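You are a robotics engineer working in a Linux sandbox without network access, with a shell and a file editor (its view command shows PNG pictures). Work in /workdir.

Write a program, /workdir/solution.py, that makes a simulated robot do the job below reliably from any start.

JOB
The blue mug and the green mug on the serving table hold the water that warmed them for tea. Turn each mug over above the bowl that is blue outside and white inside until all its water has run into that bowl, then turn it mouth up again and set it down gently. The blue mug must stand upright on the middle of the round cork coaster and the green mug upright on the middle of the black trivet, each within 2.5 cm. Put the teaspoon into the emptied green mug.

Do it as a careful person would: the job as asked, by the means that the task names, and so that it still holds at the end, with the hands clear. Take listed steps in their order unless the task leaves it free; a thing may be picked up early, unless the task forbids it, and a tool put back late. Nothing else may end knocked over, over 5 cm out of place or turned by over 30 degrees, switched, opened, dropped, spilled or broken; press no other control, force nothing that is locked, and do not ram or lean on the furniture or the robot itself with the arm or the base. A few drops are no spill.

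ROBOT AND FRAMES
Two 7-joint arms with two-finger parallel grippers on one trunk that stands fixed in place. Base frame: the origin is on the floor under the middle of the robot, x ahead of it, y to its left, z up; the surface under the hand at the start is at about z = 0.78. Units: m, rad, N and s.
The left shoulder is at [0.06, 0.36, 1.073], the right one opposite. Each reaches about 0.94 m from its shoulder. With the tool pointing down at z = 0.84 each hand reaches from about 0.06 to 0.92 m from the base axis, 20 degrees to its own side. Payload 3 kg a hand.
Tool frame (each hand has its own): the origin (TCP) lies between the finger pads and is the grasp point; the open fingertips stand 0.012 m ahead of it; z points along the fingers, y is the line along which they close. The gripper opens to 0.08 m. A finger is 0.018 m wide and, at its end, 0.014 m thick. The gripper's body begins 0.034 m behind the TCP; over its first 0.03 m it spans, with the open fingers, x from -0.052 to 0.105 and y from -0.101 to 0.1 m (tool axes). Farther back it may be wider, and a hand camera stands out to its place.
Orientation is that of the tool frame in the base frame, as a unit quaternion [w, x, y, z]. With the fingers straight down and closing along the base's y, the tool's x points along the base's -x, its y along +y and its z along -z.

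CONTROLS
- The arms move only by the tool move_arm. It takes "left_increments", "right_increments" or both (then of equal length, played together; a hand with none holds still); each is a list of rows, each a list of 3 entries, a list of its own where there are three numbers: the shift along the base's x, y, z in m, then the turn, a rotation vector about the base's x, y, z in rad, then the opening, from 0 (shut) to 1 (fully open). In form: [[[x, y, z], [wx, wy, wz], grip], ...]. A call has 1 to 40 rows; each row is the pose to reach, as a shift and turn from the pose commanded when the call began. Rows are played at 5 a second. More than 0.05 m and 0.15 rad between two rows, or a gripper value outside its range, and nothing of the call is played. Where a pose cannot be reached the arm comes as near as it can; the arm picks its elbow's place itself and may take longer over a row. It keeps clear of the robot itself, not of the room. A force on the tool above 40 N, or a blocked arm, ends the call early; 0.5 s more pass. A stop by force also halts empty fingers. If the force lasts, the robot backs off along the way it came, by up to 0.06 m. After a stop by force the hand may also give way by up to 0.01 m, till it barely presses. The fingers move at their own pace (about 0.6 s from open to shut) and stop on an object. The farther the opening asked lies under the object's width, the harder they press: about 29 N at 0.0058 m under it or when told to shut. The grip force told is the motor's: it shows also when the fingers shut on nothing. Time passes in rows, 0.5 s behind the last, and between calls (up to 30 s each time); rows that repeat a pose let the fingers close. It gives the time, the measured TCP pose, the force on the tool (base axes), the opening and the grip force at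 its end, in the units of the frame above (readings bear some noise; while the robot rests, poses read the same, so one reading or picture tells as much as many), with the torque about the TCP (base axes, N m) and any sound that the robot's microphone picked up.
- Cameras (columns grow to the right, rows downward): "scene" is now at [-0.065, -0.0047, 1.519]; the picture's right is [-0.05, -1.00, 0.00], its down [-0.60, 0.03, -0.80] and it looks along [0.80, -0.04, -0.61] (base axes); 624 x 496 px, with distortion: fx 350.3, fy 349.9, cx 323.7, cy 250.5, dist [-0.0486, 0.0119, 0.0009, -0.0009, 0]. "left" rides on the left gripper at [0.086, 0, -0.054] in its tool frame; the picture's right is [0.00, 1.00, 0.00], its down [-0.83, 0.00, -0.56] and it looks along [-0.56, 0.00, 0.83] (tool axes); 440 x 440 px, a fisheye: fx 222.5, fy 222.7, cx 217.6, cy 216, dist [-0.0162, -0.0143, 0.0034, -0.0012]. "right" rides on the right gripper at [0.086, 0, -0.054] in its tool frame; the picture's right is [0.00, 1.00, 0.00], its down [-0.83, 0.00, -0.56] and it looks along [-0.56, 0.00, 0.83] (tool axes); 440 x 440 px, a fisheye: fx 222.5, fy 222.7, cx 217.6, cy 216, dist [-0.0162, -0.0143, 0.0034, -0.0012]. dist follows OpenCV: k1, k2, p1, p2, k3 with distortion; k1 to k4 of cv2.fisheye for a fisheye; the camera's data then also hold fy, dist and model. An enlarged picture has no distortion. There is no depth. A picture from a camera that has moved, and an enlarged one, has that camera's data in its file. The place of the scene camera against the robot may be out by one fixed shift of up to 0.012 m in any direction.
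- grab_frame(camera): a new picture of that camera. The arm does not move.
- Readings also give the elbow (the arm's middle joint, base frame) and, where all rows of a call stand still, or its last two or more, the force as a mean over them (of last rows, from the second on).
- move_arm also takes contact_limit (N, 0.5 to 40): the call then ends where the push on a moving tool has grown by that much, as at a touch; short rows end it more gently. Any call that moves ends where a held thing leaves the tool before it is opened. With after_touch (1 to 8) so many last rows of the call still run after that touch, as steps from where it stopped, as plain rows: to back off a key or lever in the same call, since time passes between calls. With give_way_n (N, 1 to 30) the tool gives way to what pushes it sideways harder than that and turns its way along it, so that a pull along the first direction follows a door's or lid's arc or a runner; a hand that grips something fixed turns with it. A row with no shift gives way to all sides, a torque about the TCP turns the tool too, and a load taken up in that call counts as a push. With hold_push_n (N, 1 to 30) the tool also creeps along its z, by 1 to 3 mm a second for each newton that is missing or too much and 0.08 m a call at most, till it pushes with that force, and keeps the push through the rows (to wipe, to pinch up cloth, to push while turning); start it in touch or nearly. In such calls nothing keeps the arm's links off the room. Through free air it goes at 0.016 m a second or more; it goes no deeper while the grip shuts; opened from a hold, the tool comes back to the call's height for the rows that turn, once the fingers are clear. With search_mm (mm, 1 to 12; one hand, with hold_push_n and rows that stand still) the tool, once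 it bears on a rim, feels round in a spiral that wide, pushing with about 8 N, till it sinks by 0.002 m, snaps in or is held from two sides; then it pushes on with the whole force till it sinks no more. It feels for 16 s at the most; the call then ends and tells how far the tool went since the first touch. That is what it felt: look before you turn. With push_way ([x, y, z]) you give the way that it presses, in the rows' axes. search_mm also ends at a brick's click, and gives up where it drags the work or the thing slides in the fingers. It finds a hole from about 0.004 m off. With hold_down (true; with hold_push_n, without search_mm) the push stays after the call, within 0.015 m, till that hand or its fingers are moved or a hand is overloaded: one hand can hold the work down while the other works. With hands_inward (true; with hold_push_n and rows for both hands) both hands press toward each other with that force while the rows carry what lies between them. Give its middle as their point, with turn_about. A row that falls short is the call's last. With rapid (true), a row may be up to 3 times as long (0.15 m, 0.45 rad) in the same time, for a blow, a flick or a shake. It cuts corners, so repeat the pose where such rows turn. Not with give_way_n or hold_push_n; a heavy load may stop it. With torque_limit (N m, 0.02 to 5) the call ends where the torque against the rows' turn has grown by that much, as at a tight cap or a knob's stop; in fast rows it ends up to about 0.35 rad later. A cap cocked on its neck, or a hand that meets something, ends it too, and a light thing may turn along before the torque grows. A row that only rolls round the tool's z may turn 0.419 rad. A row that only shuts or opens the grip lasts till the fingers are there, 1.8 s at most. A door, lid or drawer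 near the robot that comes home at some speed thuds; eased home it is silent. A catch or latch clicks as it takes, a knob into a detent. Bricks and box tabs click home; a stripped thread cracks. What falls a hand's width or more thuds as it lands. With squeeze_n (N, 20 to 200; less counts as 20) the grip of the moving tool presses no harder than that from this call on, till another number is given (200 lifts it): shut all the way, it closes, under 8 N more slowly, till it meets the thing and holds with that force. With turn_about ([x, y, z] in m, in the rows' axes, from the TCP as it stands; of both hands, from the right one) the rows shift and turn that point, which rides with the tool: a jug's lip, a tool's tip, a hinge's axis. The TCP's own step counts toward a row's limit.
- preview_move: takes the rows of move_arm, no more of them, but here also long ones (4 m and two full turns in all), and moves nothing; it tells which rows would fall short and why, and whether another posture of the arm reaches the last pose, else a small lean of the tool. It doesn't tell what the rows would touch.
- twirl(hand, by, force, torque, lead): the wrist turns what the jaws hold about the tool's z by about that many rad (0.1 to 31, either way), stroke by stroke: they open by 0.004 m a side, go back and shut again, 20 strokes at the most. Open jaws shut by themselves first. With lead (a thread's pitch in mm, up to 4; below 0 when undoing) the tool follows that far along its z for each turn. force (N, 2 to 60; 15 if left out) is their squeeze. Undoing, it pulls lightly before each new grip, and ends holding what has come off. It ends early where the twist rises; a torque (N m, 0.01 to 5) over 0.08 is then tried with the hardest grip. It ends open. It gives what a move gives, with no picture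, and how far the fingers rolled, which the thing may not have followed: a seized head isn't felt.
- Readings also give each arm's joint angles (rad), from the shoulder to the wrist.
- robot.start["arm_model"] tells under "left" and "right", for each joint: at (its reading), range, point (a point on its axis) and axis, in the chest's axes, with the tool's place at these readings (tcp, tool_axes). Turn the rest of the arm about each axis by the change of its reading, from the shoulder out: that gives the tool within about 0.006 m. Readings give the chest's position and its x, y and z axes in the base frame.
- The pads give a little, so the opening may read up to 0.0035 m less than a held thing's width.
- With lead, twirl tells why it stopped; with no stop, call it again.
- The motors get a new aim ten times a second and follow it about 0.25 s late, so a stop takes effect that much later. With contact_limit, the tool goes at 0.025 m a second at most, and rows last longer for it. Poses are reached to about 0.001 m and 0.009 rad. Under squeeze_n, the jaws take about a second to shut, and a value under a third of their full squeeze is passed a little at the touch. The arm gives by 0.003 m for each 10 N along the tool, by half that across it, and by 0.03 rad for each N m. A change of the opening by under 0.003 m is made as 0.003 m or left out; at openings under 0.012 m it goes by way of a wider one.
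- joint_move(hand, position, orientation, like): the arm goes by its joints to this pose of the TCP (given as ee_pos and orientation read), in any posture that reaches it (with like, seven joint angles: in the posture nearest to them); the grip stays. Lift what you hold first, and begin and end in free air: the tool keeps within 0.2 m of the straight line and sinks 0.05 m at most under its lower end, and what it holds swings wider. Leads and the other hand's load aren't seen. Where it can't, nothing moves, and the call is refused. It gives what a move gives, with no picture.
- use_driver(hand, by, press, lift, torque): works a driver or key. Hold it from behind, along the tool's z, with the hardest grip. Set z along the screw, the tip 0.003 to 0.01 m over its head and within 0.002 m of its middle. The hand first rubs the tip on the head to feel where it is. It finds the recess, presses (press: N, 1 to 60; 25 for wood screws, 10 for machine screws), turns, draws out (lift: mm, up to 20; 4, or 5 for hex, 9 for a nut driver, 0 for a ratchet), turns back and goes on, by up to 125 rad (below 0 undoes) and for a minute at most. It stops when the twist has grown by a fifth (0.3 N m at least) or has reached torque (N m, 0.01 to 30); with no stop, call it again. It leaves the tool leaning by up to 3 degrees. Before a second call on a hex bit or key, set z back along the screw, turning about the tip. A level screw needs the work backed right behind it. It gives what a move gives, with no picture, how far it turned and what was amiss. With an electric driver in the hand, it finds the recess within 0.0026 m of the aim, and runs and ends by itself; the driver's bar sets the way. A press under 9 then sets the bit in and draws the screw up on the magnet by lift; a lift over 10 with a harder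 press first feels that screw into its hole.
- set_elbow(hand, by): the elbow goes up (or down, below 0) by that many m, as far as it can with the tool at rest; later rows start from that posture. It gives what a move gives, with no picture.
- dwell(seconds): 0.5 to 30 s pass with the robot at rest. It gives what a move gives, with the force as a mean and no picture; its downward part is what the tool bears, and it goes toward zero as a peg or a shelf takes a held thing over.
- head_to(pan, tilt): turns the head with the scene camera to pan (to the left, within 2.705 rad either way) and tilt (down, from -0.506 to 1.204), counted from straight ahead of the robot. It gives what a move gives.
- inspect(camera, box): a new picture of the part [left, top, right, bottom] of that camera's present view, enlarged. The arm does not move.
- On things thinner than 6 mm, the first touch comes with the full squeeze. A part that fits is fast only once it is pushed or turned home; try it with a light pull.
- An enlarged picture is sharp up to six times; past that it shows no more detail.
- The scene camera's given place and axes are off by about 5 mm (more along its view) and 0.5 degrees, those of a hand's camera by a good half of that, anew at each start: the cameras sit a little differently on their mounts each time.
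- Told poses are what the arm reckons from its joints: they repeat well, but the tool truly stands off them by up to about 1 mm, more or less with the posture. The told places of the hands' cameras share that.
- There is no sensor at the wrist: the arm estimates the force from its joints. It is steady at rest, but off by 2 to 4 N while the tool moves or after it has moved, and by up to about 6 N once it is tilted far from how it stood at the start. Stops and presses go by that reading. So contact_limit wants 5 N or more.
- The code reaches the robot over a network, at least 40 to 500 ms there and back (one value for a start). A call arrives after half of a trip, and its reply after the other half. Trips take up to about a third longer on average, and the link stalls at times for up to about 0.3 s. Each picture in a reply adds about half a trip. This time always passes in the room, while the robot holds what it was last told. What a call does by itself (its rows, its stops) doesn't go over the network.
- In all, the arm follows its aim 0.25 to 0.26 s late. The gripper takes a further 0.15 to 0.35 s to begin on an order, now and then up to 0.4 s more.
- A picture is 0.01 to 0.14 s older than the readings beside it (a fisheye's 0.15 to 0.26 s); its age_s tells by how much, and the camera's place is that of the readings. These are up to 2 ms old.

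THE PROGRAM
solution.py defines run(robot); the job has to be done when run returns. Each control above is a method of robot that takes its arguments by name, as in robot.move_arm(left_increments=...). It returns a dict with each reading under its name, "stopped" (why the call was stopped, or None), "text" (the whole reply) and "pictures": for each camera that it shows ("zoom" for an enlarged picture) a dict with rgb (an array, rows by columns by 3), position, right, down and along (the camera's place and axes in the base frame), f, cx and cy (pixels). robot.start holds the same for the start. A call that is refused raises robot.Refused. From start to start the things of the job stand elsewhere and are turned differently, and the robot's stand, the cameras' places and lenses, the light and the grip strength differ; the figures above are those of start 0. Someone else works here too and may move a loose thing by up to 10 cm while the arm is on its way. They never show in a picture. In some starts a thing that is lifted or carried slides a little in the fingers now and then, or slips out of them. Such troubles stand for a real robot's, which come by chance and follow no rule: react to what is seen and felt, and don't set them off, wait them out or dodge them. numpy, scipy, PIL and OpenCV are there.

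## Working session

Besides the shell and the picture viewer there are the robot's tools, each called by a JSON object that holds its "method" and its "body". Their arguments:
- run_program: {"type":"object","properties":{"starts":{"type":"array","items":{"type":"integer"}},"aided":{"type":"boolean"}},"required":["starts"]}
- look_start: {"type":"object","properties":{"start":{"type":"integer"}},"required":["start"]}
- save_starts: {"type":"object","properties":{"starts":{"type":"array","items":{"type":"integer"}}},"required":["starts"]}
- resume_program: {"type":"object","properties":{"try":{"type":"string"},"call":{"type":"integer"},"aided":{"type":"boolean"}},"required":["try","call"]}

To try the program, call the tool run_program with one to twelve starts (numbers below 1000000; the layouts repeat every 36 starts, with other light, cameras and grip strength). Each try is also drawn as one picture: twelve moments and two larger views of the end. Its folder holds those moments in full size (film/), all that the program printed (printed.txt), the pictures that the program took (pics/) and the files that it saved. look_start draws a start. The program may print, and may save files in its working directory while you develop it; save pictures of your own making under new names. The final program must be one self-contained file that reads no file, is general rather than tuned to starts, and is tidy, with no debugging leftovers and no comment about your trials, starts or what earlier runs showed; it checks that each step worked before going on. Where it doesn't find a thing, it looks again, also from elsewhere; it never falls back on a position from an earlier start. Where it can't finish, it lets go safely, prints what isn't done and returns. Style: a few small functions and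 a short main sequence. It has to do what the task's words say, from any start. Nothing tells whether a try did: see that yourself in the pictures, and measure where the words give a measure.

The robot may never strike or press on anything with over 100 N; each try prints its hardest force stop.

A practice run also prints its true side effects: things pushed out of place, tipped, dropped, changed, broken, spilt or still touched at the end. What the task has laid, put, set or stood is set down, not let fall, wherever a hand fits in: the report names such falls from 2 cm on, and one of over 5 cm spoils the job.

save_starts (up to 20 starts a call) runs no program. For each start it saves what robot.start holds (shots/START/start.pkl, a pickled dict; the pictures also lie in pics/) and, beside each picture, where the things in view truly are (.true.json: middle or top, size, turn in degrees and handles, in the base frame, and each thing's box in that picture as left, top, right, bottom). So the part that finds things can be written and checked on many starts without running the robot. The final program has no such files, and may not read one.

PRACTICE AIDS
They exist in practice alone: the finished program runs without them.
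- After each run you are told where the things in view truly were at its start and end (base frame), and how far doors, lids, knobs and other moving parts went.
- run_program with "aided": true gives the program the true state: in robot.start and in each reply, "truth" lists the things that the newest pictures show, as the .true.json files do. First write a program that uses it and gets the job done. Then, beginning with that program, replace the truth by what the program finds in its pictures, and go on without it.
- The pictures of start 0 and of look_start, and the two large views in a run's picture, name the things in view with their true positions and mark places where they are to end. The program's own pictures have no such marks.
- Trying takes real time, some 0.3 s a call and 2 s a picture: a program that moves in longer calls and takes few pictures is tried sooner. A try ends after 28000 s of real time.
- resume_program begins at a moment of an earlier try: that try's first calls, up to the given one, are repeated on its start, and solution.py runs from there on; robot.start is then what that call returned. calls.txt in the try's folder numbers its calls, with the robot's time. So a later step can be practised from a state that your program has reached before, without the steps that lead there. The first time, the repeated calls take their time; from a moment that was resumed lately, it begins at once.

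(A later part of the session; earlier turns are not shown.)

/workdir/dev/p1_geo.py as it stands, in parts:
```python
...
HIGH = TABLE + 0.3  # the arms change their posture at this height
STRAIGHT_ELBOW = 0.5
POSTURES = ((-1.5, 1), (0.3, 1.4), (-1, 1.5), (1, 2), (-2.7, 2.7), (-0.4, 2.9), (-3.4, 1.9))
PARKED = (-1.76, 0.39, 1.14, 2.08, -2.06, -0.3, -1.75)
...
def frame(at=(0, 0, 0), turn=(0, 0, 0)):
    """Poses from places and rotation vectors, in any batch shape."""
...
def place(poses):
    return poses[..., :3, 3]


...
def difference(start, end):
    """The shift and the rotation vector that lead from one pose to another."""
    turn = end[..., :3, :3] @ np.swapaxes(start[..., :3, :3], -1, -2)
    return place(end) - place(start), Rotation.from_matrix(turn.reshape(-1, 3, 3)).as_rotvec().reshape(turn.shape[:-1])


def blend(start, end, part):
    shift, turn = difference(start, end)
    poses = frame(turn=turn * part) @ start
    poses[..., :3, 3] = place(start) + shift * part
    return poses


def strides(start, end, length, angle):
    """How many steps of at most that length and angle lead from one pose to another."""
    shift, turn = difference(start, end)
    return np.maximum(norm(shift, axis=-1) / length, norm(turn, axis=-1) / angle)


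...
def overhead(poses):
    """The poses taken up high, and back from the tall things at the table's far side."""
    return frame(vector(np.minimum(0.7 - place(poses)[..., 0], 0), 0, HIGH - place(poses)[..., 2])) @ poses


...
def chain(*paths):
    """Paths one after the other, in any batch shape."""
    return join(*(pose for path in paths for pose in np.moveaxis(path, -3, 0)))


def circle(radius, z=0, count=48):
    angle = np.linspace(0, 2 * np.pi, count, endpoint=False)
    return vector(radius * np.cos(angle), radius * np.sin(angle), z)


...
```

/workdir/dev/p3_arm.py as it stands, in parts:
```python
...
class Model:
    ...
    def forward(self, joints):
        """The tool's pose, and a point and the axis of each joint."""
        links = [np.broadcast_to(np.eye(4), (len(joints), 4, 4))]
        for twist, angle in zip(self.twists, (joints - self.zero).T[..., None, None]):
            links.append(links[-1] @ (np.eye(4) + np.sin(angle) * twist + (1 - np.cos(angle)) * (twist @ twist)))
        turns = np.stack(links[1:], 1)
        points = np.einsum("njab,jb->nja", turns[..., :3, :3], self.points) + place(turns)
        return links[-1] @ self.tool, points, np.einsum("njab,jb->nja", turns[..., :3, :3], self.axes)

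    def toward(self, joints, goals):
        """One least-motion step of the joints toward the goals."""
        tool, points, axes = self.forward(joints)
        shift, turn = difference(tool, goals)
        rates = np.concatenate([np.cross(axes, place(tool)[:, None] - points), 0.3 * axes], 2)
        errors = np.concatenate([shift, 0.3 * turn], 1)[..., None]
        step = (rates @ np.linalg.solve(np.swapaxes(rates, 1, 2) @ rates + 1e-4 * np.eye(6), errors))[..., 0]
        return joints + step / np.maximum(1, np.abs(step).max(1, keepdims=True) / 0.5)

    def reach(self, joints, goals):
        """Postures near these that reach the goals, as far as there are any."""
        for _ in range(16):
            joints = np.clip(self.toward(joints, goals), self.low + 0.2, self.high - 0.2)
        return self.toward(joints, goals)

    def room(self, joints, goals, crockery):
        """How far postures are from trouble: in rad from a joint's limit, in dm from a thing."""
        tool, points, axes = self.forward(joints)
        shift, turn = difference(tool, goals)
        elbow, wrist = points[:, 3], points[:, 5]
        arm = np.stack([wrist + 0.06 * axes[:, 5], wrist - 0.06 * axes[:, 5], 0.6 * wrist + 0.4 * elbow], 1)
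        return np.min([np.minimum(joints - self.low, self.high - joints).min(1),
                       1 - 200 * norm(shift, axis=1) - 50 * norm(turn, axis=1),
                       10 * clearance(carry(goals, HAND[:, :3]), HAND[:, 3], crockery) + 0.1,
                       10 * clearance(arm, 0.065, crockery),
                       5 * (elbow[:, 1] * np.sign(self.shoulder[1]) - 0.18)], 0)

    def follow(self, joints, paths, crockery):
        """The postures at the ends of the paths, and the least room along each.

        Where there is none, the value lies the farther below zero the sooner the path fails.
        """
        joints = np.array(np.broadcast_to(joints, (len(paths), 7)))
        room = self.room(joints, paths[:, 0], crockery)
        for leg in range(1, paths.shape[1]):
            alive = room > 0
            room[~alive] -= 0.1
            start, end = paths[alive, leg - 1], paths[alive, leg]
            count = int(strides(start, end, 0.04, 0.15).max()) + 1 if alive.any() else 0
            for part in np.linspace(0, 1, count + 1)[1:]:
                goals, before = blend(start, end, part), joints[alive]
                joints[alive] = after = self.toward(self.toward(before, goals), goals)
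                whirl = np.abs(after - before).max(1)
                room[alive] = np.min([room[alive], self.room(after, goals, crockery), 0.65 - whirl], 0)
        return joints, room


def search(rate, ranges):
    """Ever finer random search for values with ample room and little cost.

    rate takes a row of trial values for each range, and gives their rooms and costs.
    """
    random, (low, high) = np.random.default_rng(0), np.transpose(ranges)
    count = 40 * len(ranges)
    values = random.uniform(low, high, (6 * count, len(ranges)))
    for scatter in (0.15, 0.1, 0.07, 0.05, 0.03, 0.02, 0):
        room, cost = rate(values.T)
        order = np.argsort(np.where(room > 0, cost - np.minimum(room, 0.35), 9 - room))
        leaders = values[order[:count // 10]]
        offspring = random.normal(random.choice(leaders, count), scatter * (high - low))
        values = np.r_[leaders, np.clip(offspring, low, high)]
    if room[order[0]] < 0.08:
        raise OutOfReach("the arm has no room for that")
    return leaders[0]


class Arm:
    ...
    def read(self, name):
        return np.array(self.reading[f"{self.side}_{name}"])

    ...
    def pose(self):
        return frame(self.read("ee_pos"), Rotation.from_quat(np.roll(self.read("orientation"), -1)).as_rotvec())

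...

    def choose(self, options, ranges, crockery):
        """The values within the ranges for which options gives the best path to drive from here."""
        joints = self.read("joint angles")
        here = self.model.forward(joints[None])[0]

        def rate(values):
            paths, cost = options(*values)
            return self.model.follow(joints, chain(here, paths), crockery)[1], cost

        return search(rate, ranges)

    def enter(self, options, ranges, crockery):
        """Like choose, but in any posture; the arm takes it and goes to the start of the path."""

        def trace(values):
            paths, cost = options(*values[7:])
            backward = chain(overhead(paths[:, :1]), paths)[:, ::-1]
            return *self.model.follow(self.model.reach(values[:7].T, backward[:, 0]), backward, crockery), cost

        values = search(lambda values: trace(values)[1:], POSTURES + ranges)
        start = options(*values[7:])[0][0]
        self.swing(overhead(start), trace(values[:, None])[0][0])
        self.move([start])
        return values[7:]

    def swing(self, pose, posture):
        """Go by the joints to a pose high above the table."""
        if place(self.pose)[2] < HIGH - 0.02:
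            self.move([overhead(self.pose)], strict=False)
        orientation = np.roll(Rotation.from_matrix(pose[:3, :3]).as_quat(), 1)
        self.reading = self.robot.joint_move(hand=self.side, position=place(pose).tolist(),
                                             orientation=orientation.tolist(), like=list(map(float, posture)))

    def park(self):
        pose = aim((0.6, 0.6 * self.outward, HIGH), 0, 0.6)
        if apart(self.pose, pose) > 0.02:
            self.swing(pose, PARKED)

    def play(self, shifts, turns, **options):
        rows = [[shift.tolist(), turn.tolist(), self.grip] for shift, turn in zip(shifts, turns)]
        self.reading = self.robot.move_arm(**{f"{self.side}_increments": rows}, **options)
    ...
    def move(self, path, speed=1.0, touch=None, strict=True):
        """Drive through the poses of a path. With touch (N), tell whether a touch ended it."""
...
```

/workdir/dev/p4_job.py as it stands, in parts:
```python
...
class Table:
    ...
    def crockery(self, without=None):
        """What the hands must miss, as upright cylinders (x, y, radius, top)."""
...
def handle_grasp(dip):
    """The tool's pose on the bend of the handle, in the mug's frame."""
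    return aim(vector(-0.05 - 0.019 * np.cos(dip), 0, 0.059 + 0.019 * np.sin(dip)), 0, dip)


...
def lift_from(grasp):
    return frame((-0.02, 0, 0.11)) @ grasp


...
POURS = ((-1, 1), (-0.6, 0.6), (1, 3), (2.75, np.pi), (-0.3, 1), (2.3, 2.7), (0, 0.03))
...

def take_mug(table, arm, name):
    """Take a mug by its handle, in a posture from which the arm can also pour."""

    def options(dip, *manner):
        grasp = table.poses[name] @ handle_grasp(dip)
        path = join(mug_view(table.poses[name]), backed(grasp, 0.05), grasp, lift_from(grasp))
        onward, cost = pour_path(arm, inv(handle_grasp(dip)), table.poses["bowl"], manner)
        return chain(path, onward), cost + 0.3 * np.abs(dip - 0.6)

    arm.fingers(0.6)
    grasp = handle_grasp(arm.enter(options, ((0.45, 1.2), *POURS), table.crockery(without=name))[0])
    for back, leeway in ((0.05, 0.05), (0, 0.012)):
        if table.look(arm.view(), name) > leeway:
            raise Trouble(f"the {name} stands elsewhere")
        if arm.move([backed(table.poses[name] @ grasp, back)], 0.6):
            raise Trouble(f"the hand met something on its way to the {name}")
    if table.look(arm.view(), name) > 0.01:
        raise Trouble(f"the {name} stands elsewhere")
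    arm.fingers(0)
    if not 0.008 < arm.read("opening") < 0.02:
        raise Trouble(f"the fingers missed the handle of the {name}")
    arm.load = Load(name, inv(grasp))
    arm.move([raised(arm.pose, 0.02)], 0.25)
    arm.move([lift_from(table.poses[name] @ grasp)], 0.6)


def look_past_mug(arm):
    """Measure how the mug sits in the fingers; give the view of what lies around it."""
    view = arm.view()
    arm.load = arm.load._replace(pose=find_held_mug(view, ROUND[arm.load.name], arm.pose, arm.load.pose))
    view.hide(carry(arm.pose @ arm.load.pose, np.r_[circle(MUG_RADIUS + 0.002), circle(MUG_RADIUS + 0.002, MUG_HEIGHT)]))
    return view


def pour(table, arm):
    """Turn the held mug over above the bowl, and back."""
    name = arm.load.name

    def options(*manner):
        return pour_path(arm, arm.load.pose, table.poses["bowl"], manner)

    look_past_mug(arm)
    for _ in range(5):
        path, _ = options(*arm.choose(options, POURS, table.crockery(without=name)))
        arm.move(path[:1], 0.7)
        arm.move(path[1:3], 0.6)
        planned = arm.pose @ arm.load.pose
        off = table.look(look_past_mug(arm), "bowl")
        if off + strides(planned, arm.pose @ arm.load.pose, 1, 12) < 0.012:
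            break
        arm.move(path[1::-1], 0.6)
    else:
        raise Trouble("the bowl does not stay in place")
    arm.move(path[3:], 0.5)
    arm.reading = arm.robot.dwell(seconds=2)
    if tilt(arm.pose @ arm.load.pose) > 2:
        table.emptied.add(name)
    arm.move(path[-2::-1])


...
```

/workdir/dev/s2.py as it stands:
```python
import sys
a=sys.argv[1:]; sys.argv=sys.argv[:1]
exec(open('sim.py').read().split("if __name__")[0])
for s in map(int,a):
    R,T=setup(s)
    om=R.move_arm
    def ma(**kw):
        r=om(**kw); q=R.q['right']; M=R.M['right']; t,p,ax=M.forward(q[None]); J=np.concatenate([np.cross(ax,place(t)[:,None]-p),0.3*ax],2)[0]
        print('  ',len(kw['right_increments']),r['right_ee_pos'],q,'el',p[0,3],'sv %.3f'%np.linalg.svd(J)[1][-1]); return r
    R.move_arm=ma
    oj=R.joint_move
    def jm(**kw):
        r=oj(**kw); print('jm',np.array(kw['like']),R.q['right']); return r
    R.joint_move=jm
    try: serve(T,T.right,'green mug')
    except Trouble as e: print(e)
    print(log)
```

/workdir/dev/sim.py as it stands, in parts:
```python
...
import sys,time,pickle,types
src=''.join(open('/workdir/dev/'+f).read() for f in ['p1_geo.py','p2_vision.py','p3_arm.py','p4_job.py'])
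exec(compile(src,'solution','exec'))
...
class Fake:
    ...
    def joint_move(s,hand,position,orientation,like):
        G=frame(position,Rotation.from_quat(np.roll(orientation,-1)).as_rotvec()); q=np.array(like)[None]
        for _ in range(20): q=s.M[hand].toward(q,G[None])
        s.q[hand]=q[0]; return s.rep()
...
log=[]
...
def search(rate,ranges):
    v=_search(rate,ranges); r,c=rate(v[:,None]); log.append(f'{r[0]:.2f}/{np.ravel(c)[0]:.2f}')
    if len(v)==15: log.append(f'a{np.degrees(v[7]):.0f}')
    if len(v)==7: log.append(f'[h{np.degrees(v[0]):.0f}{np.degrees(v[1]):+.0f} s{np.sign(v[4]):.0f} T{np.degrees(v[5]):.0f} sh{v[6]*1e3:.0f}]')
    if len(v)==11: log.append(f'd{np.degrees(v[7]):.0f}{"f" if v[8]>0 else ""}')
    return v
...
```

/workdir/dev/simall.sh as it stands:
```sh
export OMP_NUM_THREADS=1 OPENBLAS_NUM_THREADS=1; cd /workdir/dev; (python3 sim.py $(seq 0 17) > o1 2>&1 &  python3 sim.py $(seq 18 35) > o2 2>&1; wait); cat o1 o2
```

```bash
cd /workdir/dev; python3 - <<'E'
s=open('p3_arm.py').read()
s=s.replace('''        """The tool's pose, and a point and the axis of each joint."""''','''        """The tool's pose, a point and the axis of each joint, and how each joint moves the tool."""''')
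s=s.replace('''        return links[-1] @ self.tool, points, np.einsum("njab,jb->nja", turns[..., :3, :3], self.axes)
''','''        axes = np.einsum("njab,jb->nja", turns[..., :3, :3], self.axes)
        tool = links[-1] @ self.tool
        return tool, points, axes, np.concatenate([np.cross(axes, place(tool)[:, None] - points), 0.3 * axes], 2)
''')
s=s.replace('''        tool, points, axes = self.forward(joints)
        shift, turn = difference(tool, goals)
        rates = np.concatenate([np.cross(axes, place(tool)[:, None] - points), 0.3 * axes], 2)
''','''        tool, _, _, rates = self.forward(joints)
        shift, turn = difference(tool, goals)
''')
s=s.replace('''        tool, points, axes = self.forward(joints)
        shift, turn = difference(tool, goals)
        elbow''','''        tool, points, axes, rates = self.forward(joints)
        shift, turn = difference(tool, goals)
        agility = np.abs(np.linalg.eigvalsh(np.swapaxes(rates, 1, 2) @ rates)[:, 0]) ** 0.5
        elbow''')
s=s.replace('''                       1 - 200 * norm''','''                       5 * agility - 0.08,
                       1 - 200 * norm''')
open('p3_arm.py','w').write(s)
s=open('sim.py').read()
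s=s.replace("t,p,ax=M","t,p,ax,_=M")
s=s.replace("q=np.array(like)[None]","q=np.array(like)[None]+np.random.normal(0,.03,7)")
open('sim.py','w').write(s)
E
sed -i 's/t,p,ax=M/t,p,ax,_=M/' s2.py; sh simall.sh
```

```text
0 0.25/-0.25 a35 0.25/-0.26 [h5+26 s1 T155 sh1] 0.35/0.09 | 0.29/-0.24 a33 0.31/-0.25 [h-6-23 s1 T155 sh0] 0.34/0.09 | 0.33/0.00 d71 0.35/0.01 | min 0.25 rows 485 23s
1 0.22/-0.25 a36 0.27/-0.26 [h26+3 s1 T155 sh1] 0.35/0.03 | 0.23/-0.25 a34 -2.12/-0.24 [h-3-26 s1 T155 sh6] 0.22/0.02 | 0.26/0.02 d79 0.26/0.00 | min 0.20 rows 493 24s
2 0.19/-0.23 a34 0.20/-0.22 [h24-4 s1 T150 sh6] 0.34/0.03 | 0.26/-0.19 a40 0.29/-0.26 [h-22-8 s1 T152 sh0] 0.35/0.04 | 0.33/0.01 d71 0.35/0.01 | min 0.21 rows 490 23s
3 0.20/-0.25 a35 0.27/-0.26 [h32-2 s1 T154 sh2] 0.35/0.07 | 0.19/-0.23 a37 !!the arm has no room for that | 0.35/0.00 d69 0.35/0.00 | min 0.18 rows 345 24s
4 0.25/-0.23 a26 0.26/-0.27 [h25-8 s1 T154 sh1] 0.35/0.04 | 0.23/-0.24 a32 0.27/-0.26 [h-13-14 s1 T154 sh2] 0.35/0.03 | 0.35/0.00 d69 0.35/0.00 | min 0.26 rows 484 24s
5 0.24/-0.26 a35 0.31/-0.27 [h55-18 s1 T155 sh0] 0.31/0.02 | 0.22/-0.23 a31 0.23/-0.25 [h-14-11 s1 T151 sh0] 0.35/0.04 | 0.10/0.04 d46 0.35/0.01 | min 0.23 rows 494 25s
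6 0.25/-0.26 a35 0.27/-0.27 [h-45-2 s1 T153 sh5] 0.22/0.09 | 0.25/-0.24 a34 0.27/-0.23 [h-26+6 s1 T146 sh4] 0.35/0.03 | 0.15/0.03 d88 0.15/0.00 | min 0.27 rows 499 23s
7 0.09/-0.28 a35 0.12/-0.26 [h-7+27 s1 T154 sh0] 0.16/0.02 | 0.24/-0.25 a36 0.32/-0.24 [h-57+34 s1 T151 sh0] 0.35/0.05 | 0.35/0.01 d63 0.39/0.00 | min 0.00 rows 506 23s
8 0.26/-0.24 a34 0.27/-0.26 [h33-4 s1 T154 sh2] 0.35/0.05 | 0.25/-0.23 a34 0.27/-0.20 [h-9-23 s-1 T143 sh12] 0.27/0.03 | 0.36/0.00 d67 0.37/0.00 | min 0.27 rows 497 23s
9 0.25/-0.24 a34 0.28/-0.26 [h39-10 s1 T154 sh0] 0.35/0.03 | 0.18/-0.25 a32 0.21/-0.24 [h-30+10 s1 T149 sh2] 0.35/0.03 | 0.35/0.00 d69 0.35/0.00 | min 0.22 rows 500 24s
10 0.18/-0.24 a40 0.33/-0.24 [h46+11 s-1 T148 sh3] 0.29/0.02 | 0.17/-0.23 a26 0.18/-0.25 [h-24+13 s1 T145 sh0] 0.35/0.06 | 0.35/0.00 d69 0.35/0.00 | min 0.18 rows 502 23s
11 0.27/-0.14 a56 0.36/-0.26 [h52-18 s1 T155 sh0] 0.35/0.05 | 0.19/-0.22 a33 0.19/-0.24 [h-35+11 s1 T152 sh0] 0.35/0.09 | 0.27/0.03 d54 0.45/0.00 | min 0.18 rows 509 25s
12 0.24/-0.23 a37 0.25/-0.25 [h30-2 s1 T150 sh1] 0.35/0.03 | 0.19/-0.24 a34 0.24/-0.25 [h-9-13 s1 T151 sh0] 0.29/0.02 | 0.35/0.01 d61 0.37/0.00 | min 0.23 rows 496 24s
13 0.19/-0.26 a34 0.22/-0.26 [h28-3 s1 T154 sh2] 0.35/0.02 | 0.21/-0.18 a34 0.23/-0.22 [h-31+10 s1 T153 sh17] 0.23/0.01 | 0.35/0.00 d69 0.35/0.00 | min 0.21 rows 496 20s
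14 0.24/-0.24 a34 0.26/-0.25 [h29-3 s1 T151 sh1] 0.35/0.03 | 0.19/-0.24 a35 0.20/-0.24 [h-15-4 s1 T149 sh0] 0.30/0.07 | 0.33/0.01 d71f 0.33/0.00 | min 0.20 rows 503 21s
15 0.23/-0.25 a36 0.29/-0.26 [h29-1 s1 T153 sh0] 0.35/0.04 | 0.18/-0.23 a33 0.22/-0.22 [h-22+1 s1 T152 sh13] 0.35/0.03 | !!the arm has no room for that | min 0.23 rows 378 20s
16 0.24/-0.26 a34 0.27/-0.26 [h32-6 s1 T152 sh1] 0.35/0.02 | 0.19/-0.24 a34 0.23/-0.26 [h-19-4 s1 T153 sh1] 0.35/0.02 | 0.19/0.04 d47 0.39/0.00 | min 0.23 rows 490 22s
17 0.26/-0.24 a38 0.27/-0.26 [h41-13 s1 T151 sh0] 0.35/0.02 | 0.29/-0.23 a32 0.29/-0.25 [h-11-16 s1 T154 sh3] 0.35/0.03 | 0.34/0.01 d60 0.37/0.00 | min 0.27 rows 488 22s
18 0.18/-0.27 a35 0.33/-0.27 [h33-3 s1 T155 sh0] 0.35/0.04 | 0.23/-0.25 a32 0.34/-0.20 [h-15-7 s-1 T133 sh0] 0.34/0.04 | 0.13/0.04 d90 0.13/0.00 | min 0.29 rows 478 22s
19 0.22/-0.27 a34 0.35/-0.21 [h36+19 s-1 T137 sh0] 0.35/0.03 | 0.15/-0.23 a34 0.17/-0.23 [h-15-5 s1 T149 sh0] 0.33/0.02 | 0.15/0.04 d92f 0.17/0.00 | min 0.17 rows 515 24s
20 0.18/-0.27 a34 0.21/-0.29 [h-36-0 s1 T154 sh0] 0.21/0.10 | 0.29/-0.19 a26 0.27/-0.26 [h-28+8 s1 T155 sh5] 0.35/0.04 | 0.20/0.03 d84 0.20/0.00 | min 0.26 rows 498 23s
21 0.24/-0.22 a36 0.25/-0.26 [h29-1 s1 T155 sh0] 0.35/0.03 | 0.21/-0.22 a31 0.23/-0.25 [h-39+20 s1 T152 sh0] 0.28/0.03 | !!the arm has no room for that | min 0.23 rows 378 22s
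22 0.20/-0.24 a37 0.21/-0.26 [h45-17 s1 T154 sh0] 0.36/0.00 | 0.24/-0.25 a34 0.25/-0.26 [h-7-21 s1 T155 sh0] 0.28/0.02 | 0.35/0.00 d69 0.35/0.00 | min 0.21 rows 498 25s
23 0.18/-0.25 a34 0.23/-0.26 [h16+11 s1 T154 sh1] 0.35/0.03 | 0.14/-0.27 a34 0.24/-0.25 [h-19-3 s1 T150 sh2] 0.32/0.03 | 0.21/0.03 d84 0.21/0.00 | min 0.23 rows 488 23s
24 0.24/-0.24 a35 0.26/-0.26 [h29-2 s1 T154 sh0] 0.35/0.02 | 0.19/-0.23 a35 0.20/-0.24 [h-36+16 s1 T151 sh7] 0.22/0.02 | !!the arm has no room for that | min 0.20 rows 378 20s
25 0.24/-0.28 a35 0.30/-0.27 [h-40-6 s1 T154 sh3] 0.27/0.08 | 0.17/-0.22 a30 0.19/-0.23 [h-24+6 s1 T151 sh8] 0.35/0.03 | !!the arm has no room for that | min 0.19 rows 389 21s
26 0.14/-0.26 a35 0.16/-0.27 [h27+6 s1 T155 sh0] 0.35/0.03 | 0.16/-0.18 a34 0.17/-0.20 [h-36+20 s1 T154 sh26] 0.17/0.01 | 0.35/0.00 d69 0.35/0.00 | min 0.16 rows 492 19s
27 0.23/-0.23 a34 0.27/-0.26 [h39-9 s1 T153 sh1] 0.35/0.04 | 0.16/-0.21 a34 0.12/-0.24 [h22-9 s-1 T142 sh0] 0.09/0.01 | 0.21/0.03 d84 0.21/0.00 | min 0.09 rows 509 23s
28 0.25/-0.25 a33 0.35/-0.19 [h25+16 s-1 T133 sh3] 0.35/0.04 | 0.23/-0.21 a29 0.29/-0.25 [h-12-11 s1 T151 sh0] 0.35/0.03 | 0.35/0.00 d69 0.35/0.00 | min 0.29 rows 495 23s
29 0.19/-0.26 a34 0.21/-0.29 [h-37-23 s1 T155 sh0] 0.23/0.06 | 0.16/-0.22 a30 0.16/-0.25 [h-28+11 s1 T151 sh2] 0.33/0.03 | 0.25/0.02 d80 0.26/0.00 | min 0.16 rows 511 22s
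30 0.23/-0.22 a34 0.25/-0.26 [h24+4 s1 T153 sh2] 0.35/0.02 | 0.27/-0.22 a32 0.30/-0.25 [h-9-18 s1 T154 sh3] 0.32/0.03 | 0.09/0.00 d71 0.35/0.01 | min 0.25 rows 481 24s
31 0.25/-0.25 a35 0.25/-0.26 [h-50+3 s1 T155 sh9] 0.28/0.12 | 0.23/-0.26 a33 0.26/-0.26 [h-55+29 s1 T154 sh1] 0.31/0.02 | 0.35/0.00 d69 0.35/0.00 | min 0.26 rows 510 24s
32 0.15/-0.25 a35 0.22/-0.21 [h-22-1 s1 T155 sh28] 0.23/0.04 | 0.30/-0.24 a35 0.30/-0.24 [h-25+2 s1 T152 sh3] 0.35/0.03 | !!the arm has no room for that | min 0.21 rows 396 20s
33 0.20/-0.29 a35 0.26/-0.27 [h-55+13 s1 T154 sh7] 0.34/0.11 | 0.26/-0.25 a35 0.28/-0.24 [h-29+5 s1 T149 sh4] 0.35/0.02 | !!the arm has no room for that | min 0.27 rows 384 20s
34 0.27/-0.29 a34 0.29/-0.26 [h-38-9 s1 T149 sh0] 0.24/0.10 | 0.19/-0.22 a35 0.20/-0.21 [h-39+20 s1 T147 sh9] 0.27/0.02 | 0.35/0.01 d61 0.35/0.00 | min 0.15 rows 507 21s
35 0.25/-0.25 a35 0.35/-0.20 [h46+10 s-1 T132 sh0] 0.35/0.03 | 0.22/-0.21 a31 !!the arm has no room for that | 0.20/0.03 d84 0.20/0.00 | min 0.24 rows 341 18s
```

```bash
cd /workdir/dev; python3 s2.py 3 35 1 27 2>&1 | cut -c1-200
```

```text
   4 [ 0.6  -0.6   1.08] [-1.79  0.42  1.18  2.09 -2.07 -0.28 -1.76] el [ 0.1  -0.53  1.35] sv 0.037
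jm [-2.23  0.59  2.31  2.66 -1.97  0.39 -1.42] [-2.24  0.58  2.32  2.66 -1.97  0.39 -1.42]
   6 [ 0.53 -0.28  0.97] [-1.88  0.38  1.95  2.65 -2.49  0.47 -0.84] el [ 0.11 -0.47  1.38] sv 0.071
   7 [ 0.54 -0.28  0.88] [-1.16  0.36  1.24  2.59 -2.68  0.58 -0.64] el [ 0.19 -0.45  1.36] sv 0.089
   5 [ 0.58 -0.28  0.85] [-0.99  0.56  1.04  2.46 -2.69  0.65 -0.77] el [ 0.23 -0.49  1.32] sv 0.116
   4 [ 0.58 -0.28  0.85] [-0.99  0.56  1.04  2.46 -2.69  0.65 -0.77] el [ 0.23 -0.49  1.32] sv 0.116
   5 [ 0.58 -0.28  0.87] [-1.02  0.5   1.09  2.47 -2.65  0.59 -0.76] el [ 0.22 -0.48  1.33] sv 0.109
   8 [ 0.56 -0.28  0.96] [-1.75  0.12  1.84  2.49 -2.58  0.28 -0.57] el [ 0.14 -0.39  1.39] sv 0.033
the arm has no room for that
['0.19/-0.23', 'a37']
   4 [ 0.6  -0.6   1.08] [-1.79  0.43  1.19  2.08 -2.1  -0.28 -1.73] el [ 0.1  -0.53  1.35] sv 0.039
jm [-0.65 -0.52  0.91  2.41 -2.55 -0.14 -0.15] [-0.65 -0.52  0.9   2.42 -2.53 -0.14 -0.17]
   6 [ 0.51 -0.2   0.97] [-0.75 -0.28  1.12  2.56 -2.51  0.23 -0.21] el [ 0.07 -0.27  1.39] sv 0.063
   8 [ 0.51 -0.2   0.88] [-0.81  0.31  1.16  2.65 -2.54  0.82 -0.53] el [ 0.2  -0.4   1.36] sv 0.093
   5 [ 0.56 -0.2   0.85] [-0.71  0.52  1.    2.52 -2.61  0.88 -0.64] el [ 0.25 -0.44  1.32] sv 0.132
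   4 [ 0.56 -0.2   0.85] [-0.71  0.52  1.    2.52 -2.61  0.88 -0.64] el [ 0.25 -0.44  1.32] sv 0.132
   5 [ 0.56 -0.2   0.87] [-0.75  0.45  1.05  2.53 -2.57  0.83 -0.63] el [ 0.24 -0.43  1.34] sv 0.125
   8 [ 0.54 -0.2   0.96] [-0.93 -0.15  1.28  2.52 -2.51  0.37 -0.29] el [ 0.11 -0.29  1.39] sv 0.056
   20 [0.79 0.07 0.95] [-0.12  1.13  0.9   1.29 -2.07  0.38 -1.77] el [ 0.37 -0.33  1.16] sv 0.069
   8 [0.8  0.05 0.97] [-0.1   1.07  0.82  1.28 -2.    0.35 -2.17] el [ 0.37 -0.33  1.18] sv 0.066
   23 [0.82 0.06 0.96] [ 0.12  1.03  0.56  1.16 -2.24  0.36 -3.04] el [ 0.36 -0.28  1.18] sv 0.064
   22 [0.75 0.11 0.99] [ 0.45  0.81  0.28  1.5  -2.67  0.97 -3.46] el [ 0.31 -0.22  1.23] sv 0.133
   27 [0.79 0.07 0.95] [-0.11  1.12  0.89  1.29 -2.06  0.37 -1.77] el [ 0.37 -0.33  1.16] sv 0.069
   17 [ 0.67 -0.34  0.96] [-0.83  0.31  0.93  2.27 -2.08  0.7  -0.87] el [ 0.21 -0.42  1.36] sv 0.110
   13 [ 0.6  -0.46  0.88] [-1.02  0.38  0.83  2.42 -2.58  0.7  -0.57] el [ 0.2  -0.47  1.35] sv 0.113
   12 [ 0.6  -0.46  0.86] [-1.    0.44  0.81  2.42 -2.61  0.75 -0.57] el [ 0.21 -0.48  1.33] sv 0.120
   4 [ 0.6  -0.46  0.86] [-1.    0.44  0.81  2.42 -2.61  0.75 -0.57] el [ 0.21 -0.48  1.33] sv 0.120
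   7 [ 0.56 -0.44  0.89] [-1.05  0.2   0.91  2.57 -2.56  0.68 -0.44] el [ 0.17 -0.43  1.37] sv 0.105
   6 [ 0.56 -0.44  0.99] [-1.1  -0.15  0.91  2.49 -2.42  0.24 -0.44] el [ 0.12 -0.33  1.39] sv 0.058
['0.19/-0.23', 'a37', '0.22/-0.21', 'a31', '0.18/-0.26', '[h-7-13 s1 T154 sh2]', '0.26/0.03']
   4 [ 0.6  -0.6   1.08] [-1.79  0.42  1.18  2.09 -2.05 -0.29 -1.78] el [ 0.1  -0.53  1.35] sv 0.036
jm [-0.66 -0.56  0.93  2.42 -2.46 -0.16 -0.21] [-0.66 -0.56  0.93  2.42 -2.45 -0.16 -0.22]
   6 [ 0.5  -0.19  0.97] [-0.74 -0.29  1.13  2.56 -2.45  0.23 -0.24] el [ 0.07 -0.27  1.39] sv 0.064
   8 [ 0.51 -0.19  0.88] [-0.82  0.31  1.19  2.62 -2.45  0.75 -0.59] el [ 0.2  -0.4   1.36] sv 0.091
   5 [ 0.55 -0.19  0.85] [-0.71  0.53  1.02  2.5  -2.53  0.84 -0.7 ] el [ 0.25 -0.43  1.32] sv 0.128
   4 [ 0.55 -0.19  0.85] [-0.71  0.53  1.02  2.5  -2.53  0.84 -0.7 ] el [ 0.25 -0.43  1.32] sv 0.128
   5 [ 0.55 -0.19  0.87] [-0.75  0.46  1.07  2.51 -2.48  0.78 -0.7 ] el [ 0.24 -0.43  1.34] sv 0.122
   8 [ 0.53 -0.19  0.96] [-0.95 -0.16  1.3   2.5  -2.41  0.3  -0.38] el [ 0.11 -0.29  1.39] sv 0.053
the arm has no room for that
['0.19/-0.23', 'a37', '0.22/-0.21', 'a31', '0.18/-0.26', '[h-7-13 s1 T154 sh2]', '0.26/0.03', '0.23/-0.25', 'a35']
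   4 [ 0.6  -0.6   1.08] [-1.79  0.42  1.18  2.09 -2.07 -0.28 -1.75] el [ 0.1  -0.53  1.35] sv 0.037
jm [-1.83  0.5   2.06  2.49 -1.94  0.5  -1.39] [-1.81  0.51  2.04  2.49 -1.94  0.51 -1.4 ]
   6 [ 0.58 -0.24  0.97] [-1.37  0.39  1.56  2.49 -2.36  0.54 -0.94] el [ 0.17 -0.46  1.36] sv 0.080
   8 [ 0.59 -0.24  0.88] [-1.02  0.63  1.18  2.47 -2.58  0.76 -0.89] el [ 0.24 -0.5   1.31] sv 0.124
   5 [ 0.63 -0.24  0.85] [-0.89  0.77  1.05  2.32 -2.62  0.78 -0.95] el [ 0.27 -0.51  1.27] sv 0.127
   4 [ 0.63 -0.24  0.85] [-0.89  0.77  1.05  2.32 -2.62  0.78 -0.95] el [ 0.27 -0.51  1.27] sv 0.127
   5 [ 0.63 -0.24  0.87] [-0.92  0.72  1.09  2.33 -2.58  0.74 -0.96] el [ 0.26 -0.51  1.28] sv 0.123
   8 [ 0.61 -0.24  0.96] [-1.17  0.43  1.37  2.4  -2.37  0.55 -0.96] el [ 0.19 -0.47  1.35] sv 0.099
   24 [0.75 0.19 0.95] [ 0.05  1.4   1.1   1.06 -1.33  0.29 -2.97] el [ 0.37 -0.27  1.09] sv 0.065
   9 [0.74 0.21 0.97] [ 0.08  1.37  1.06  1.07 -1.31  0.26 -2.49] el [ 0.37 -0.26  1.1 ] sv 0.063
   24 [0.76 0.23 0.96] [ 0.19  1.49  1.08  0.88 -1.04  0.12 -1.46] el [ 0.36 -0.23  1.06] sv 0.048
   23 [0.8  0.18 0.98] [ 0.07  1.59  1.31  0.98 -0.63  0.02 -0.83] el [ 0.37 -0.26  1.05] sv 0.058
   28 [0.75 0.19 0.95] [ 0.05  1.41  1.11  1.06 -1.33  0.29 -2.97] el [ 0.37 -0.27  1.09] sv 0.065
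   19 [ 0.7  -0.28  0.96] [-0.71  0.41  0.86  2.14 -2.16  0.52 -1.01] el [ 0.23 -0.43  1.34] sv 0.091
   13 [ 0.66 -0.42  0.88] [-0.95  0.53  0.82  2.22 -2.68  0.51 -0.72] el [ 0.23 -0.49  1.32] sv 0.099
   12 [ 0.66 -0.42  0.86] [-0.93  0.58  0.8   2.21 -2.71  0.55 -0.72] el [ 0.24 -0.5   1.31] sv 0.104
   4 [ 0.66 -0.42  0.86] [-0.93  0.58  0.8   2.21 -2.71  0.55 -0.72] el [ 0.24 -0.5   1.31] sv 0.104
   7 [ 0.61 -0.41  0.89] [-1.04  0.37  0.91  2.38 -2.71  0.51 -0.59] el [ 0.2  -0.47  1.35] sv 0.095
   6 [ 0.61 -0.41  0.99] [-1.13  0.07  1.    2.33 -2.65  0.23 -0.48] el [ 0.15 -0.39  1.38] sv 0.050
['0.19/-0.23', 'a37', '0.22/-0.21', 'a31', '0.18/-0.26', '[h-7-13 s1 T154 sh2]', '0.26/0.03', '0.23/-0.25', 'a35', '0.16/-0.21', 'a34', '0.16/-0.22', '[h18+5 s-1 T132 sh0]', '0.15/0.01']
```

```bash
cd /workdir/dev; python3 - <<'E'
s=open('p3_arm.py').read()
a=s.index('    def room(self')
s=s[:a]+'''    def swivel(self, joints, goals, by):
        """The postures with the elbow swung on by a little, the tool staying at the goals."""
        rates = self.forward(joints)[3]
        slack = np.stack([(-1) ** i * np.linalg.det(np.delete(rates, i, 1)) for i in range(7)], 1)
        return self.toward(joints + slack * (by / (norm(slack, axis=1) + 1e-12))[:, None], goals)

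'''+s[a:]
a=s.index('    def follow(self'); b=s.index('def search(')
s=s[:a]+'''    def follow(self, joints, paths, swivels, crockery):
        """The least room along each path; the elbow swivels where a path repeats a pose.

        Where there is no room, the value lies the farther below zero the sooner the path fails.
        """
        joints = np.array(np.broadcast_to(joints, (len(paths), 7)))
        room = self.room(joints, paths[:, 0], crockery)
        for leg in range(1, paths.shape[1]):
            alive = room > 0
            room[~alive] -= 0.1
            if not alive.any():
                continue
            start, end = paths[alive, leg - 1], paths[alive, leg]
            pause = np.array_equal(start, end)
            count = 6 if pause else int(strides(start, end, 0.04, 0.15).max()) + 1
            for part in np.linspace(0, 1, count + 1)[1:]:
                goals, before = blend(start, end, part), joints[alive]
                after = self.swivel(before, goals, swivels[alive] / count) if pause else self.toward(before, goals)
                joints[alive] = after = self.toward(after, goals)
                whirl = np.abs(after - before).max(1)
                room[alive] = np.min([room[alive], self.room(after, goals, crockery), 0.65 - whirl], 0)
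        return room


'''+s[b:]
a=s.index('    def choose(self'); b=s.index('    def park(self')
s=s[:a]+'''    def choose(self, options, ranges, crockery):
        """The values for which options gives the best path from here; the elbow is set for it."""
        joints = self.read("joint angles")[None]
        here = self.model.forward(joints)[0]

        def rate(values):
            paths, cost = options(*values[1:])
            room = self.model.follow(joints, chain(here, here, paths), values[0], crockery)
            return room, cost + 0.05 * np.abs(values[0])

        swivel, *values = search(rate, (SWIVEL, *ranges))
        hops = round(abs(swivel) / 0.3)
        for _ in range(hops):
            joints = self.model.swivel(joints, here, swivel / hops)
            self.swing(here[0], joints[0])
        return values

    def enter(self, options, ranges, crockery):
        """Like choose, but in any posture: the arm takes it high up and goes to the start of the path."""

        def rate(values):
            paths, cost = options(*values[8:])
            above = overhead(paths[:, :1])
            room = self.model.follow(self.model.reach(values[:7].T, above[:, 0]), chain(above, paths), values[7], crockery)
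            return room, cost + 0.05 * np.abs(values[7])

        values = search(rate, (*POSTURES, SWIVEL, *ranges))
        start = options(*values[8:])[0][:1]
        self.rise()
        self.swing(overhead(start)[0], self.model.reach(values[None, :7], overhead(start))[0])
        self.move(start)
        return values[8:]

    def rise(self):
        if place(self.pose)[2] < HIGH - 0.02:
            self.move([overhead(self.pose)], strict=False)

    def swing(self, pose, posture):
        """Go to a pose by the joints."""
        orientation = np.roll(Rotation.from_matrix(pose[:3, :3]).as_quat(), 1)
        self.reading = self.robot.joint_move(hand=self.side, position=place(pose).tolist(),
                                             orientation=orientation.tolist(), like=list(map(float, posture)))

'''+s[b:]
s=s.replace('''            self.swing(pose, PARKED)''','''            self.rise()
            self.swing(pose, PARKED)''')
s=s.replace("range(16):","range(20):")
open('p3_arm.py','w').write(s)
s=open('p1_geo.py').read()
s=s.replace("POSTURES = ((-1.5, 1), (0.3, 1.4), (-1, 1.5), (1, 2), (-2.7, 2.7), (-0.4, 2.9), (-3.4, 1.9))","POSTURES = ((-2, 1), (0.2, 1.3), (-1, 2), (1.5, 2.5), (-2.7, 2.7), (-0.4, 2), (-3.4, 1.9))\nSWIVEL = (-1.5, 1.5)")
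open('p1_geo.py','w').write(s)
s=open('p4_job.py').read()
s=s.replace("return chain(path, onward), cost","return chain(path, onward[..., :1, :, :], onward), cost")
s=s.replace('''    grasp = handle_grasp(arm.enter(options, ((0.45, 1.2), *POURS), table.crockery(without=name))[0])
''','''    dip, *manner = arm.enter(options, ((0.45, 1.2), *POURS), table.crockery(without=name))
    grasp = handle_grasp(dip)
''')
s=s.replace('''    arm.move([lift_from(table.poses[name] @ grasp)], 0.6)
''','''    arm.move([lift_from(table.poses[name] @ grasp)], 0.6)
    return manner
''')
s=s.replace("def pour(table, arm):","def pour(table, arm, manner):").replace('''    look_past_mug(arm)
    for _ in range(5):''','''    look_past_mug(arm)
    arm.move(options(*manner)[0][:1], 0.7)
    for _ in range(5):''')
s=s.replace('''    take_mug(table, arm, name)
    if name not in table.emptied:
        pour(table, arm)''','''    manner = take_mug(table, arm, name)
    if name not in table.emptied:
        pour(table, arm, manner)''')
s=s.replace("frame((-0.02, 0, 0.11))","frame((0, 0, 0.11))")
open('p4_job.py','w').write(s)
s=open('sim.py').read()
a=s.index("    if len(v)==15"); b=s.index("    return v\n")
s=s[:a]+'''    if len(v)==16: log.append(f'a{np.degrees(v[8]):.0f} w{v[7]:.1f}')
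    if len(v)==8: log.append(f'[w{v[0]:.1f} h{np.degrees(v[1]):.0f}{np.degrees(v[2]):+.0f} s{np.sign(v[5]):.0f} T{np.degrees(v[6]):.0f} sh{v[7]*1e3:.0f}]')
    if len(v)==12: log.append(f'd{np.degrees(v[8]):.0f}{"f" if v[9]>0 else ""}')
'''+s[b:]
open('sim.py','w').write(s)
E
sh simall.sh
```

```text
0 0.34/-0.19 a36 w-0.9 0.32/-0.23 [w-0.8 h52-24 s1 T154 sh1] 0.35/0.06 | 0.33/-0.22 a34 w0.4 0.35/-0.23 [w0.4 h-18-11 s1 T154 sh0] 0.35/0.05 | 0.34/0.01 d71 0.35/0.01 | min 0.29 rows 495 29s
1 0.34/-0.16 a38 w-0.6 0.33/-0.24 [w-0.6 h57-28 s1 T155 sh0] 0.35/0.03 | 0.28/-0.20 a33 w0.5 0.30/-0.25 [w0.3 h-44+18 s1 T153 sh0] 0.35/0.04 | 0.25/0.02 d79 0.26/0.00 | min 0.28 rows 510 28s
2 0.20/-0.23 a32 w-0.2 0.20/-0.25 [w-0.2 h20-0 s1 T152 sh0] 0.31/0.03 | 0.34/-0.16 a41 w0.7 0.36/-0.24 [w0.4 h-47+17 s1 T153 sh1] 0.35/0.03 | 0.34/0.01 d72 0.35/0.02 | min 0.20 rows 500 28s
3 0.35/-0.19 a35 w-0.5 0.37/-0.22 [w-1.0 h56-29 s1 T153 sh0] 0.35/0.05 | 0.24/-0.17 a41 w0.3 0.27/-0.23 [w0.1 h-50+24 s1 T148 sh3] 0.35/0.02 | 0.35/0.00 d69 0.35/0.00 | min 0.25 rows 531 31s
4 0.24/-0.21 a31 w-0.4 0.24/-0.25 [w-0.1 h22-1 s1 T154 sh4] 0.35/0.03 | 0.36/-0.14 a36 w0.8 0.35/-0.23 [w0.4 h-37+11 s1 T153 sh3] 0.35/0.04 | 0.35/0.00 d69 0.35/0.00 | min 0.22 rows 497 31s
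5 0.23/-0.26 a34 w-0.1 0.35/-0.27 [w0.1 h57-25 s1 T155 sh0] 0.30/0.03 | 0.30/-0.15 a27 w0.5 0.25/-0.26 [w0.1 h-53+31 s1 T151 sh1] 0.29/0.04 | 0.10/0.04 d46 0.50/0.00 | min 0.22 rows 525 31s
6 0.25/-0.24 a30 w0.1 0.29/-0.28 [w0.4 h-48+9 s1 T154 sh1] 0.35/0.05 | 0.27/-0.21 a32 w-0.1 0.25/-0.24 [w-0.1 h-51+29 s1 T152 sh1] 0.26/0.02 | 0.15/0.04 d88 0.15/0.00 | min 0.24 rows 515 30s
7 0.23/-0.15 a34 w-0.8 0.23/-0.20 [w-0.8 h-25-14 s-1 T136 sh0] 0.11/0.06 | 0.36/-0.17 a34 w0.7 0.35/-0.23 [w0.6 h-22-4 s1 T154 sh0] 0.35/0.04 | 0.35/0.01 d62 0.39/0.00 | min 0.17 rows 509 30s
8 0.35/-0.19 a34 w-0.9 0.34/-0.23 [w-0.7 h57-27 s1 T155 sh0] 0.35/0.05 | 0.24/-0.22 a34 w-0.4 0.22/-0.26 [w-0.4 h-50+29 s1 T155 sh0] 0.35/0.04 | 0.35/0.01 d67 0.36/0.00 | min 0.21 rows 520 29s
9 0.29/-0.21 a35 w-0.2 0.35/-0.23 [w-0.7 h55-27 s1 T152 sh0] 0.35/0.04 | 0.19/-0.24 a33 w-0.0 0.21/-0.22 [w0.0 h-26+9 s1 T145 sh7] 0.35/0.03 | 0.36/0.00 d68 0.35/0.00 | min 0.20 rows 516 31s
10 0.36/-0.13 a42 w-0.9 0.35/-0.23 [w-0.7 h56-23 s1 T155 sh0] 0.35/0.03 | 0.18/-0.19 a26 w0.1 0.18/-0.26 [w0.1 h-12-5 s1 T152 sh0] 0.33/0.05 | 0.35/0.00 d69 0.36/0.00 | min 0.14 rows 506 28s
11 0.30/-0.11 a58 w-0.3 0.35/-0.26 [w0.1 h55-17 s1 T155 sh0] 0.35/0.02 | 0.26/-0.15 a37 w0.8 0.19/-0.23 [w-0.0 h-32+11 s1 T143 sh0] 0.35/0.04 | 0.27/0.03 d54 0.40/0.00 | min 0.19 rows 523 31s
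12 0.34/-0.15 a42 w-1.0 0.35/-0.22 [w-0.7 h36-5 s1 T154 sh0] 0.35/0.04 | 0.23/-0.22 a33 w0.1 0.24/-0.24 [w0.1 h-43+19 s1 T153 sh6] 0.35/0.03 | 0.35/0.02 d61 0.38/0.00 | min 0.23 rows 513 30s
13 0.32/-0.17 a35 w-0.6 0.31/-0.23 [w-0.8 h43-20 s1 T155 sh1] 0.33/0.03 | 0.17/-0.22 a29 w-0.2 0.18/-0.21 [w-0.3 h-29+11 s1 T155 sh16] 0.29/0.03 | 0.35/0.00 d68 0.36/0.00 | min 0.21 rows 511 28s
14 0.35/-0.17 a38 w-0.8 0.35/-0.23 [w-0.7 h56-27 s1 T154 sh0] 0.36/0.04 | 0.21/-0.19 a34 w0.5 0.20/-0.24 [w0.3 h-22-0 s1 T151 sh1] 0.35/0.07 | 0.33/0.02 d72 0.35/0.02 | min 0.21 rows 505 29s
15 0.37/-0.18 a36 w-0.9 0.35/-0.24 [w-0.7 h55-29 s1 T155 sh0] 0.35/0.05 | 0.21/-0.19 a34 w0.6 0.20/-0.25 [w0.4 h-19-3 s1 T153 sh0] 0.29/0.02 | !!the arm has no room for that | min 0.21 rows 389 24s
16 0.28/-0.19 a35 w-0.3 0.35/-0.23 [w-0.7 h56-29 s1 T154 sh1] 0.35/0.03 | 0.24/-0.20 a35 w0.6 0.24/-0.23 [w0.5 h-44+22 s1 T149 sh0] 0.35/0.02 | 0.18/0.04 d47 0.36/0.00 | min 0.23 rows 524 29s
17 0.32/-0.19 a34 w-0.6 0.33/-0.22 [w-0.6 h57-31 s1 T151 sh0] 0.35/0.03 | 0.35/-0.18 a34 w0.2 0.34/-0.24 [w0.4 h-47+20 s1 T152 sh0] 0.35/0.04 | 0.34/0.02 d60 0.39/0.00 | min 0.28 rows 522 29s
18 0.18/-0.27 a35 w0.0 0.36/-0.22 [w-0.8 h56-26 s1 T155 sh0] 0.35/0.04 | 0.29/-0.19 a32 w0.2 0.29/-0.25 [w0.2 h-50+25 s1 T151 sh0] 0.35/0.04 | 0.13/0.04 d90 0.13/0.00 | min 0.26 rows 494 28s
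19 0.35/-0.17 a38 w-0.4 0.35/-0.22 [w-0.8 h57-27 s1 T154 sh1] 0.35/0.03 | 0.24/-0.14 a35 w1.0 0.23/-0.19 [w0.9 h21+10 s-1 T135 sh1] 0.22/0.05 | 0.15/0.05 d92f 0.17/0.01 | min 0.22 rows 527 28s
20 0.32/-0.17 a35 w-1.3 0.35/-0.22 [w-1.0 h42-15 s1 T155 sh0] 0.35/0.04 | 0.23/-0.27 a34 w-0.0 0.28/-0.23 [w-0.2 h-21-2 s1 T149 sh0] 0.35/0.03 | 0.20/0.03 d85 0.20/0.00 | min 0.29 rows 493 30s
21 0.34/-0.16 a35 w-0.9 0.35/-0.24 [w-0.7 h42-16 s1 T155 sh0] 0.35/0.04 | 0.22/-0.22 a33 w0.4 0.23/-0.24 [w0.3 h-34+14 s1 T151 sh0] 0.26/0.02 | !!the arm has no room for that | min 0.22 rows 389 25s
22 0.28/-0.18 a32 w-0.8 0.27/-0.24 [w-0.6 h56-32 s1 T155 sh1] 0.27/0.01 | 0.29/-0.23 a38 w0.0 0.34/-0.24 [w0.3 h-43+16 s1 T151 sh0] 0.35/0.04 | 0.36/0.01 d67 0.37/0.00 | min 0.26 rows 520 31s
23 0.30/-0.19 a34 w-1.1 0.35/-0.18 [w-1.1 h40-16 s1 T150 sh1] 0.35/0.04 | 0.22/-0.21 a35 w0.4 0.24/-0.25 [w0.1 h-35+13 s1 T151 sh1] 0.29/0.02 | 0.20/0.03 d84 0.21/0.00 | min 0.22 rows 504 31s
24 0.24/-0.21 a35 w-0.2 0.36/-0.23 [w-0.5 h48-21 s1 T154 sh0] 0.35/0.04 | 0.17/-0.24 a34 w-0.4 0.22/-0.19 [w-0.3 h-37+20 s1 T145 sh10] 0.25/0.02 | !!the arm has no room for that | min 0.21 rows 392 26s
25 0.23/-0.26 a34 w0.4 0.35/-0.27 [w0.2 h-32-11 s1 T154 sh0] 0.35/0.08 | 0.18/-0.22 a33 w0.0 0.18/-0.23 [w-0.1 h-32+15 s1 T148 sh4] 0.29/0.02 | !!the arm has no room for that | min 0.20 rows 398 24s
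26 0.19/-0.19 a30 w-0.3 0.22/-0.19 [w-0.2 h3+23 s-1 T132 sh7] 0.25/0.03 | 0.21/-0.15 a29 w-0.0 0.21/-0.19 [w-0.1 h-35+15 s1 T155 sh25] 0.24/0.02 | 0.35/0.01 d68 0.36/0.00 | min 0.22 rows 509 27s
27 0.35/-0.17 a38 w-0.3 0.36/-0.23 [w-0.9 h55-25 s1 T154 sh0] 0.35/0.05 | 0.20/-0.18 a34 w1.1 0.23/-0.19 [w1.3 h19+20 s-1 T144 sh0] 0.22/0.08 | 0.21/0.03 d84 0.21/0.00 | min 0.20 rows 520 27s
28 0.35/-0.19 a33 w-0.4 0.34/-0.24 [w-0.5 h46-20 s1 T153 sh1] 0.35/0.04 | 0.29/-0.22 a33 w0.4 0.31/-0.22 [w0.5 h-28+5 s1 T148 sh1] 0.35/0.04 | 0.37/0.01 d66 0.37/0.00 | min 0.29 rows 502 28s
29 0.24/-0.19 a40 w-0.1 0.36/-0.23 [w-0.8 h56-25 s1 T155 sh0] 0.35/0.04 | 0.16/-0.22 a34 w-0.3 0.18/-0.19 [w0.3 h26-1 s-1 T132 sh4] 0.16/0.02 | 0.23/0.00 d71 0.31/0.00 | min 0.07 rows 529 31s
30 0.33/-0.18 a35 w-0.8 0.32/-0.23 [w-0.7 h54-27 s1 T154 sh0] 0.35/0.03 | 0.33/-0.15 a34 w0.6 0.31/-0.24 [w0.4 h-55+27 s1 T154 sh1] 0.35/0.03 | 0.09/0.00 d71 0.35/0.01 | min 0.29 rows 511 32s
31 0.24/-0.26 a37 w0.1 0.25/-0.28 [w0.2 h-40-19 s1 T153 sh0] 0.26/0.05 | 0.27/-0.21 a32 w0.5 0.26/-0.24 [w0.5 h-36+11 s1 T154 sh1] 0.35/0.03 | 0.35/0.00 d69 0.35/0.00 | min 0.24 rows 513 30s
32 0.23/-0.18 a34 w-0.6 0.28/-0.21 [w-0.7 h41-16 s1 T153 sh3] 0.35/0.04 | 0.28/-0.23 a34 w0.1 0.31/-0.23 [w-0.0 h-48+26 s1 T151 sh1] 0.34/0.03 | !!the arm has no room for that | min 0.27 rows 404 24s
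33 0.20/-0.27 a37 w-0.1 0.25/-0.28 [w0.3 h-37-26 s1 T155 sh0] 0.30/0.05 | 0.28/-0.22 a32 w-0.1 0.27/-0.25 [w-0.2 h-46+22 s1 T153 sh2] 0.36/0.03 | !!the arm has no room for that | min 0.27 rows 398 24s
34 0.29/-0.26 a35 w0.2 0.32/-0.27 [w0.2 h-34-7 s1 T153 sh4] 0.34/0.08 | 0.17/-0.21 a29 w-0.4 0.14/-0.25 [w-0.1 h23-5 s-1 T140 sh0] 0.08/0.03 | 0.34/0.02 d59 0.40/0.00 | min 0.10 rows 542 28s
35 0.37/-0.18 a37 w-0.3 0.35/-0.23 [w-0.7 h53-22 s1 T154 sh0] 0.36/0.04 | 0.22/-0.22 a33 w-0.1 0.21/-0.25 [w-0.1 h-17-7 s1 T154 sh1] 0.35/0.04 | 0.20/0.03 d84 0.20/0.00 | min 0.22 rows 508 27s
```

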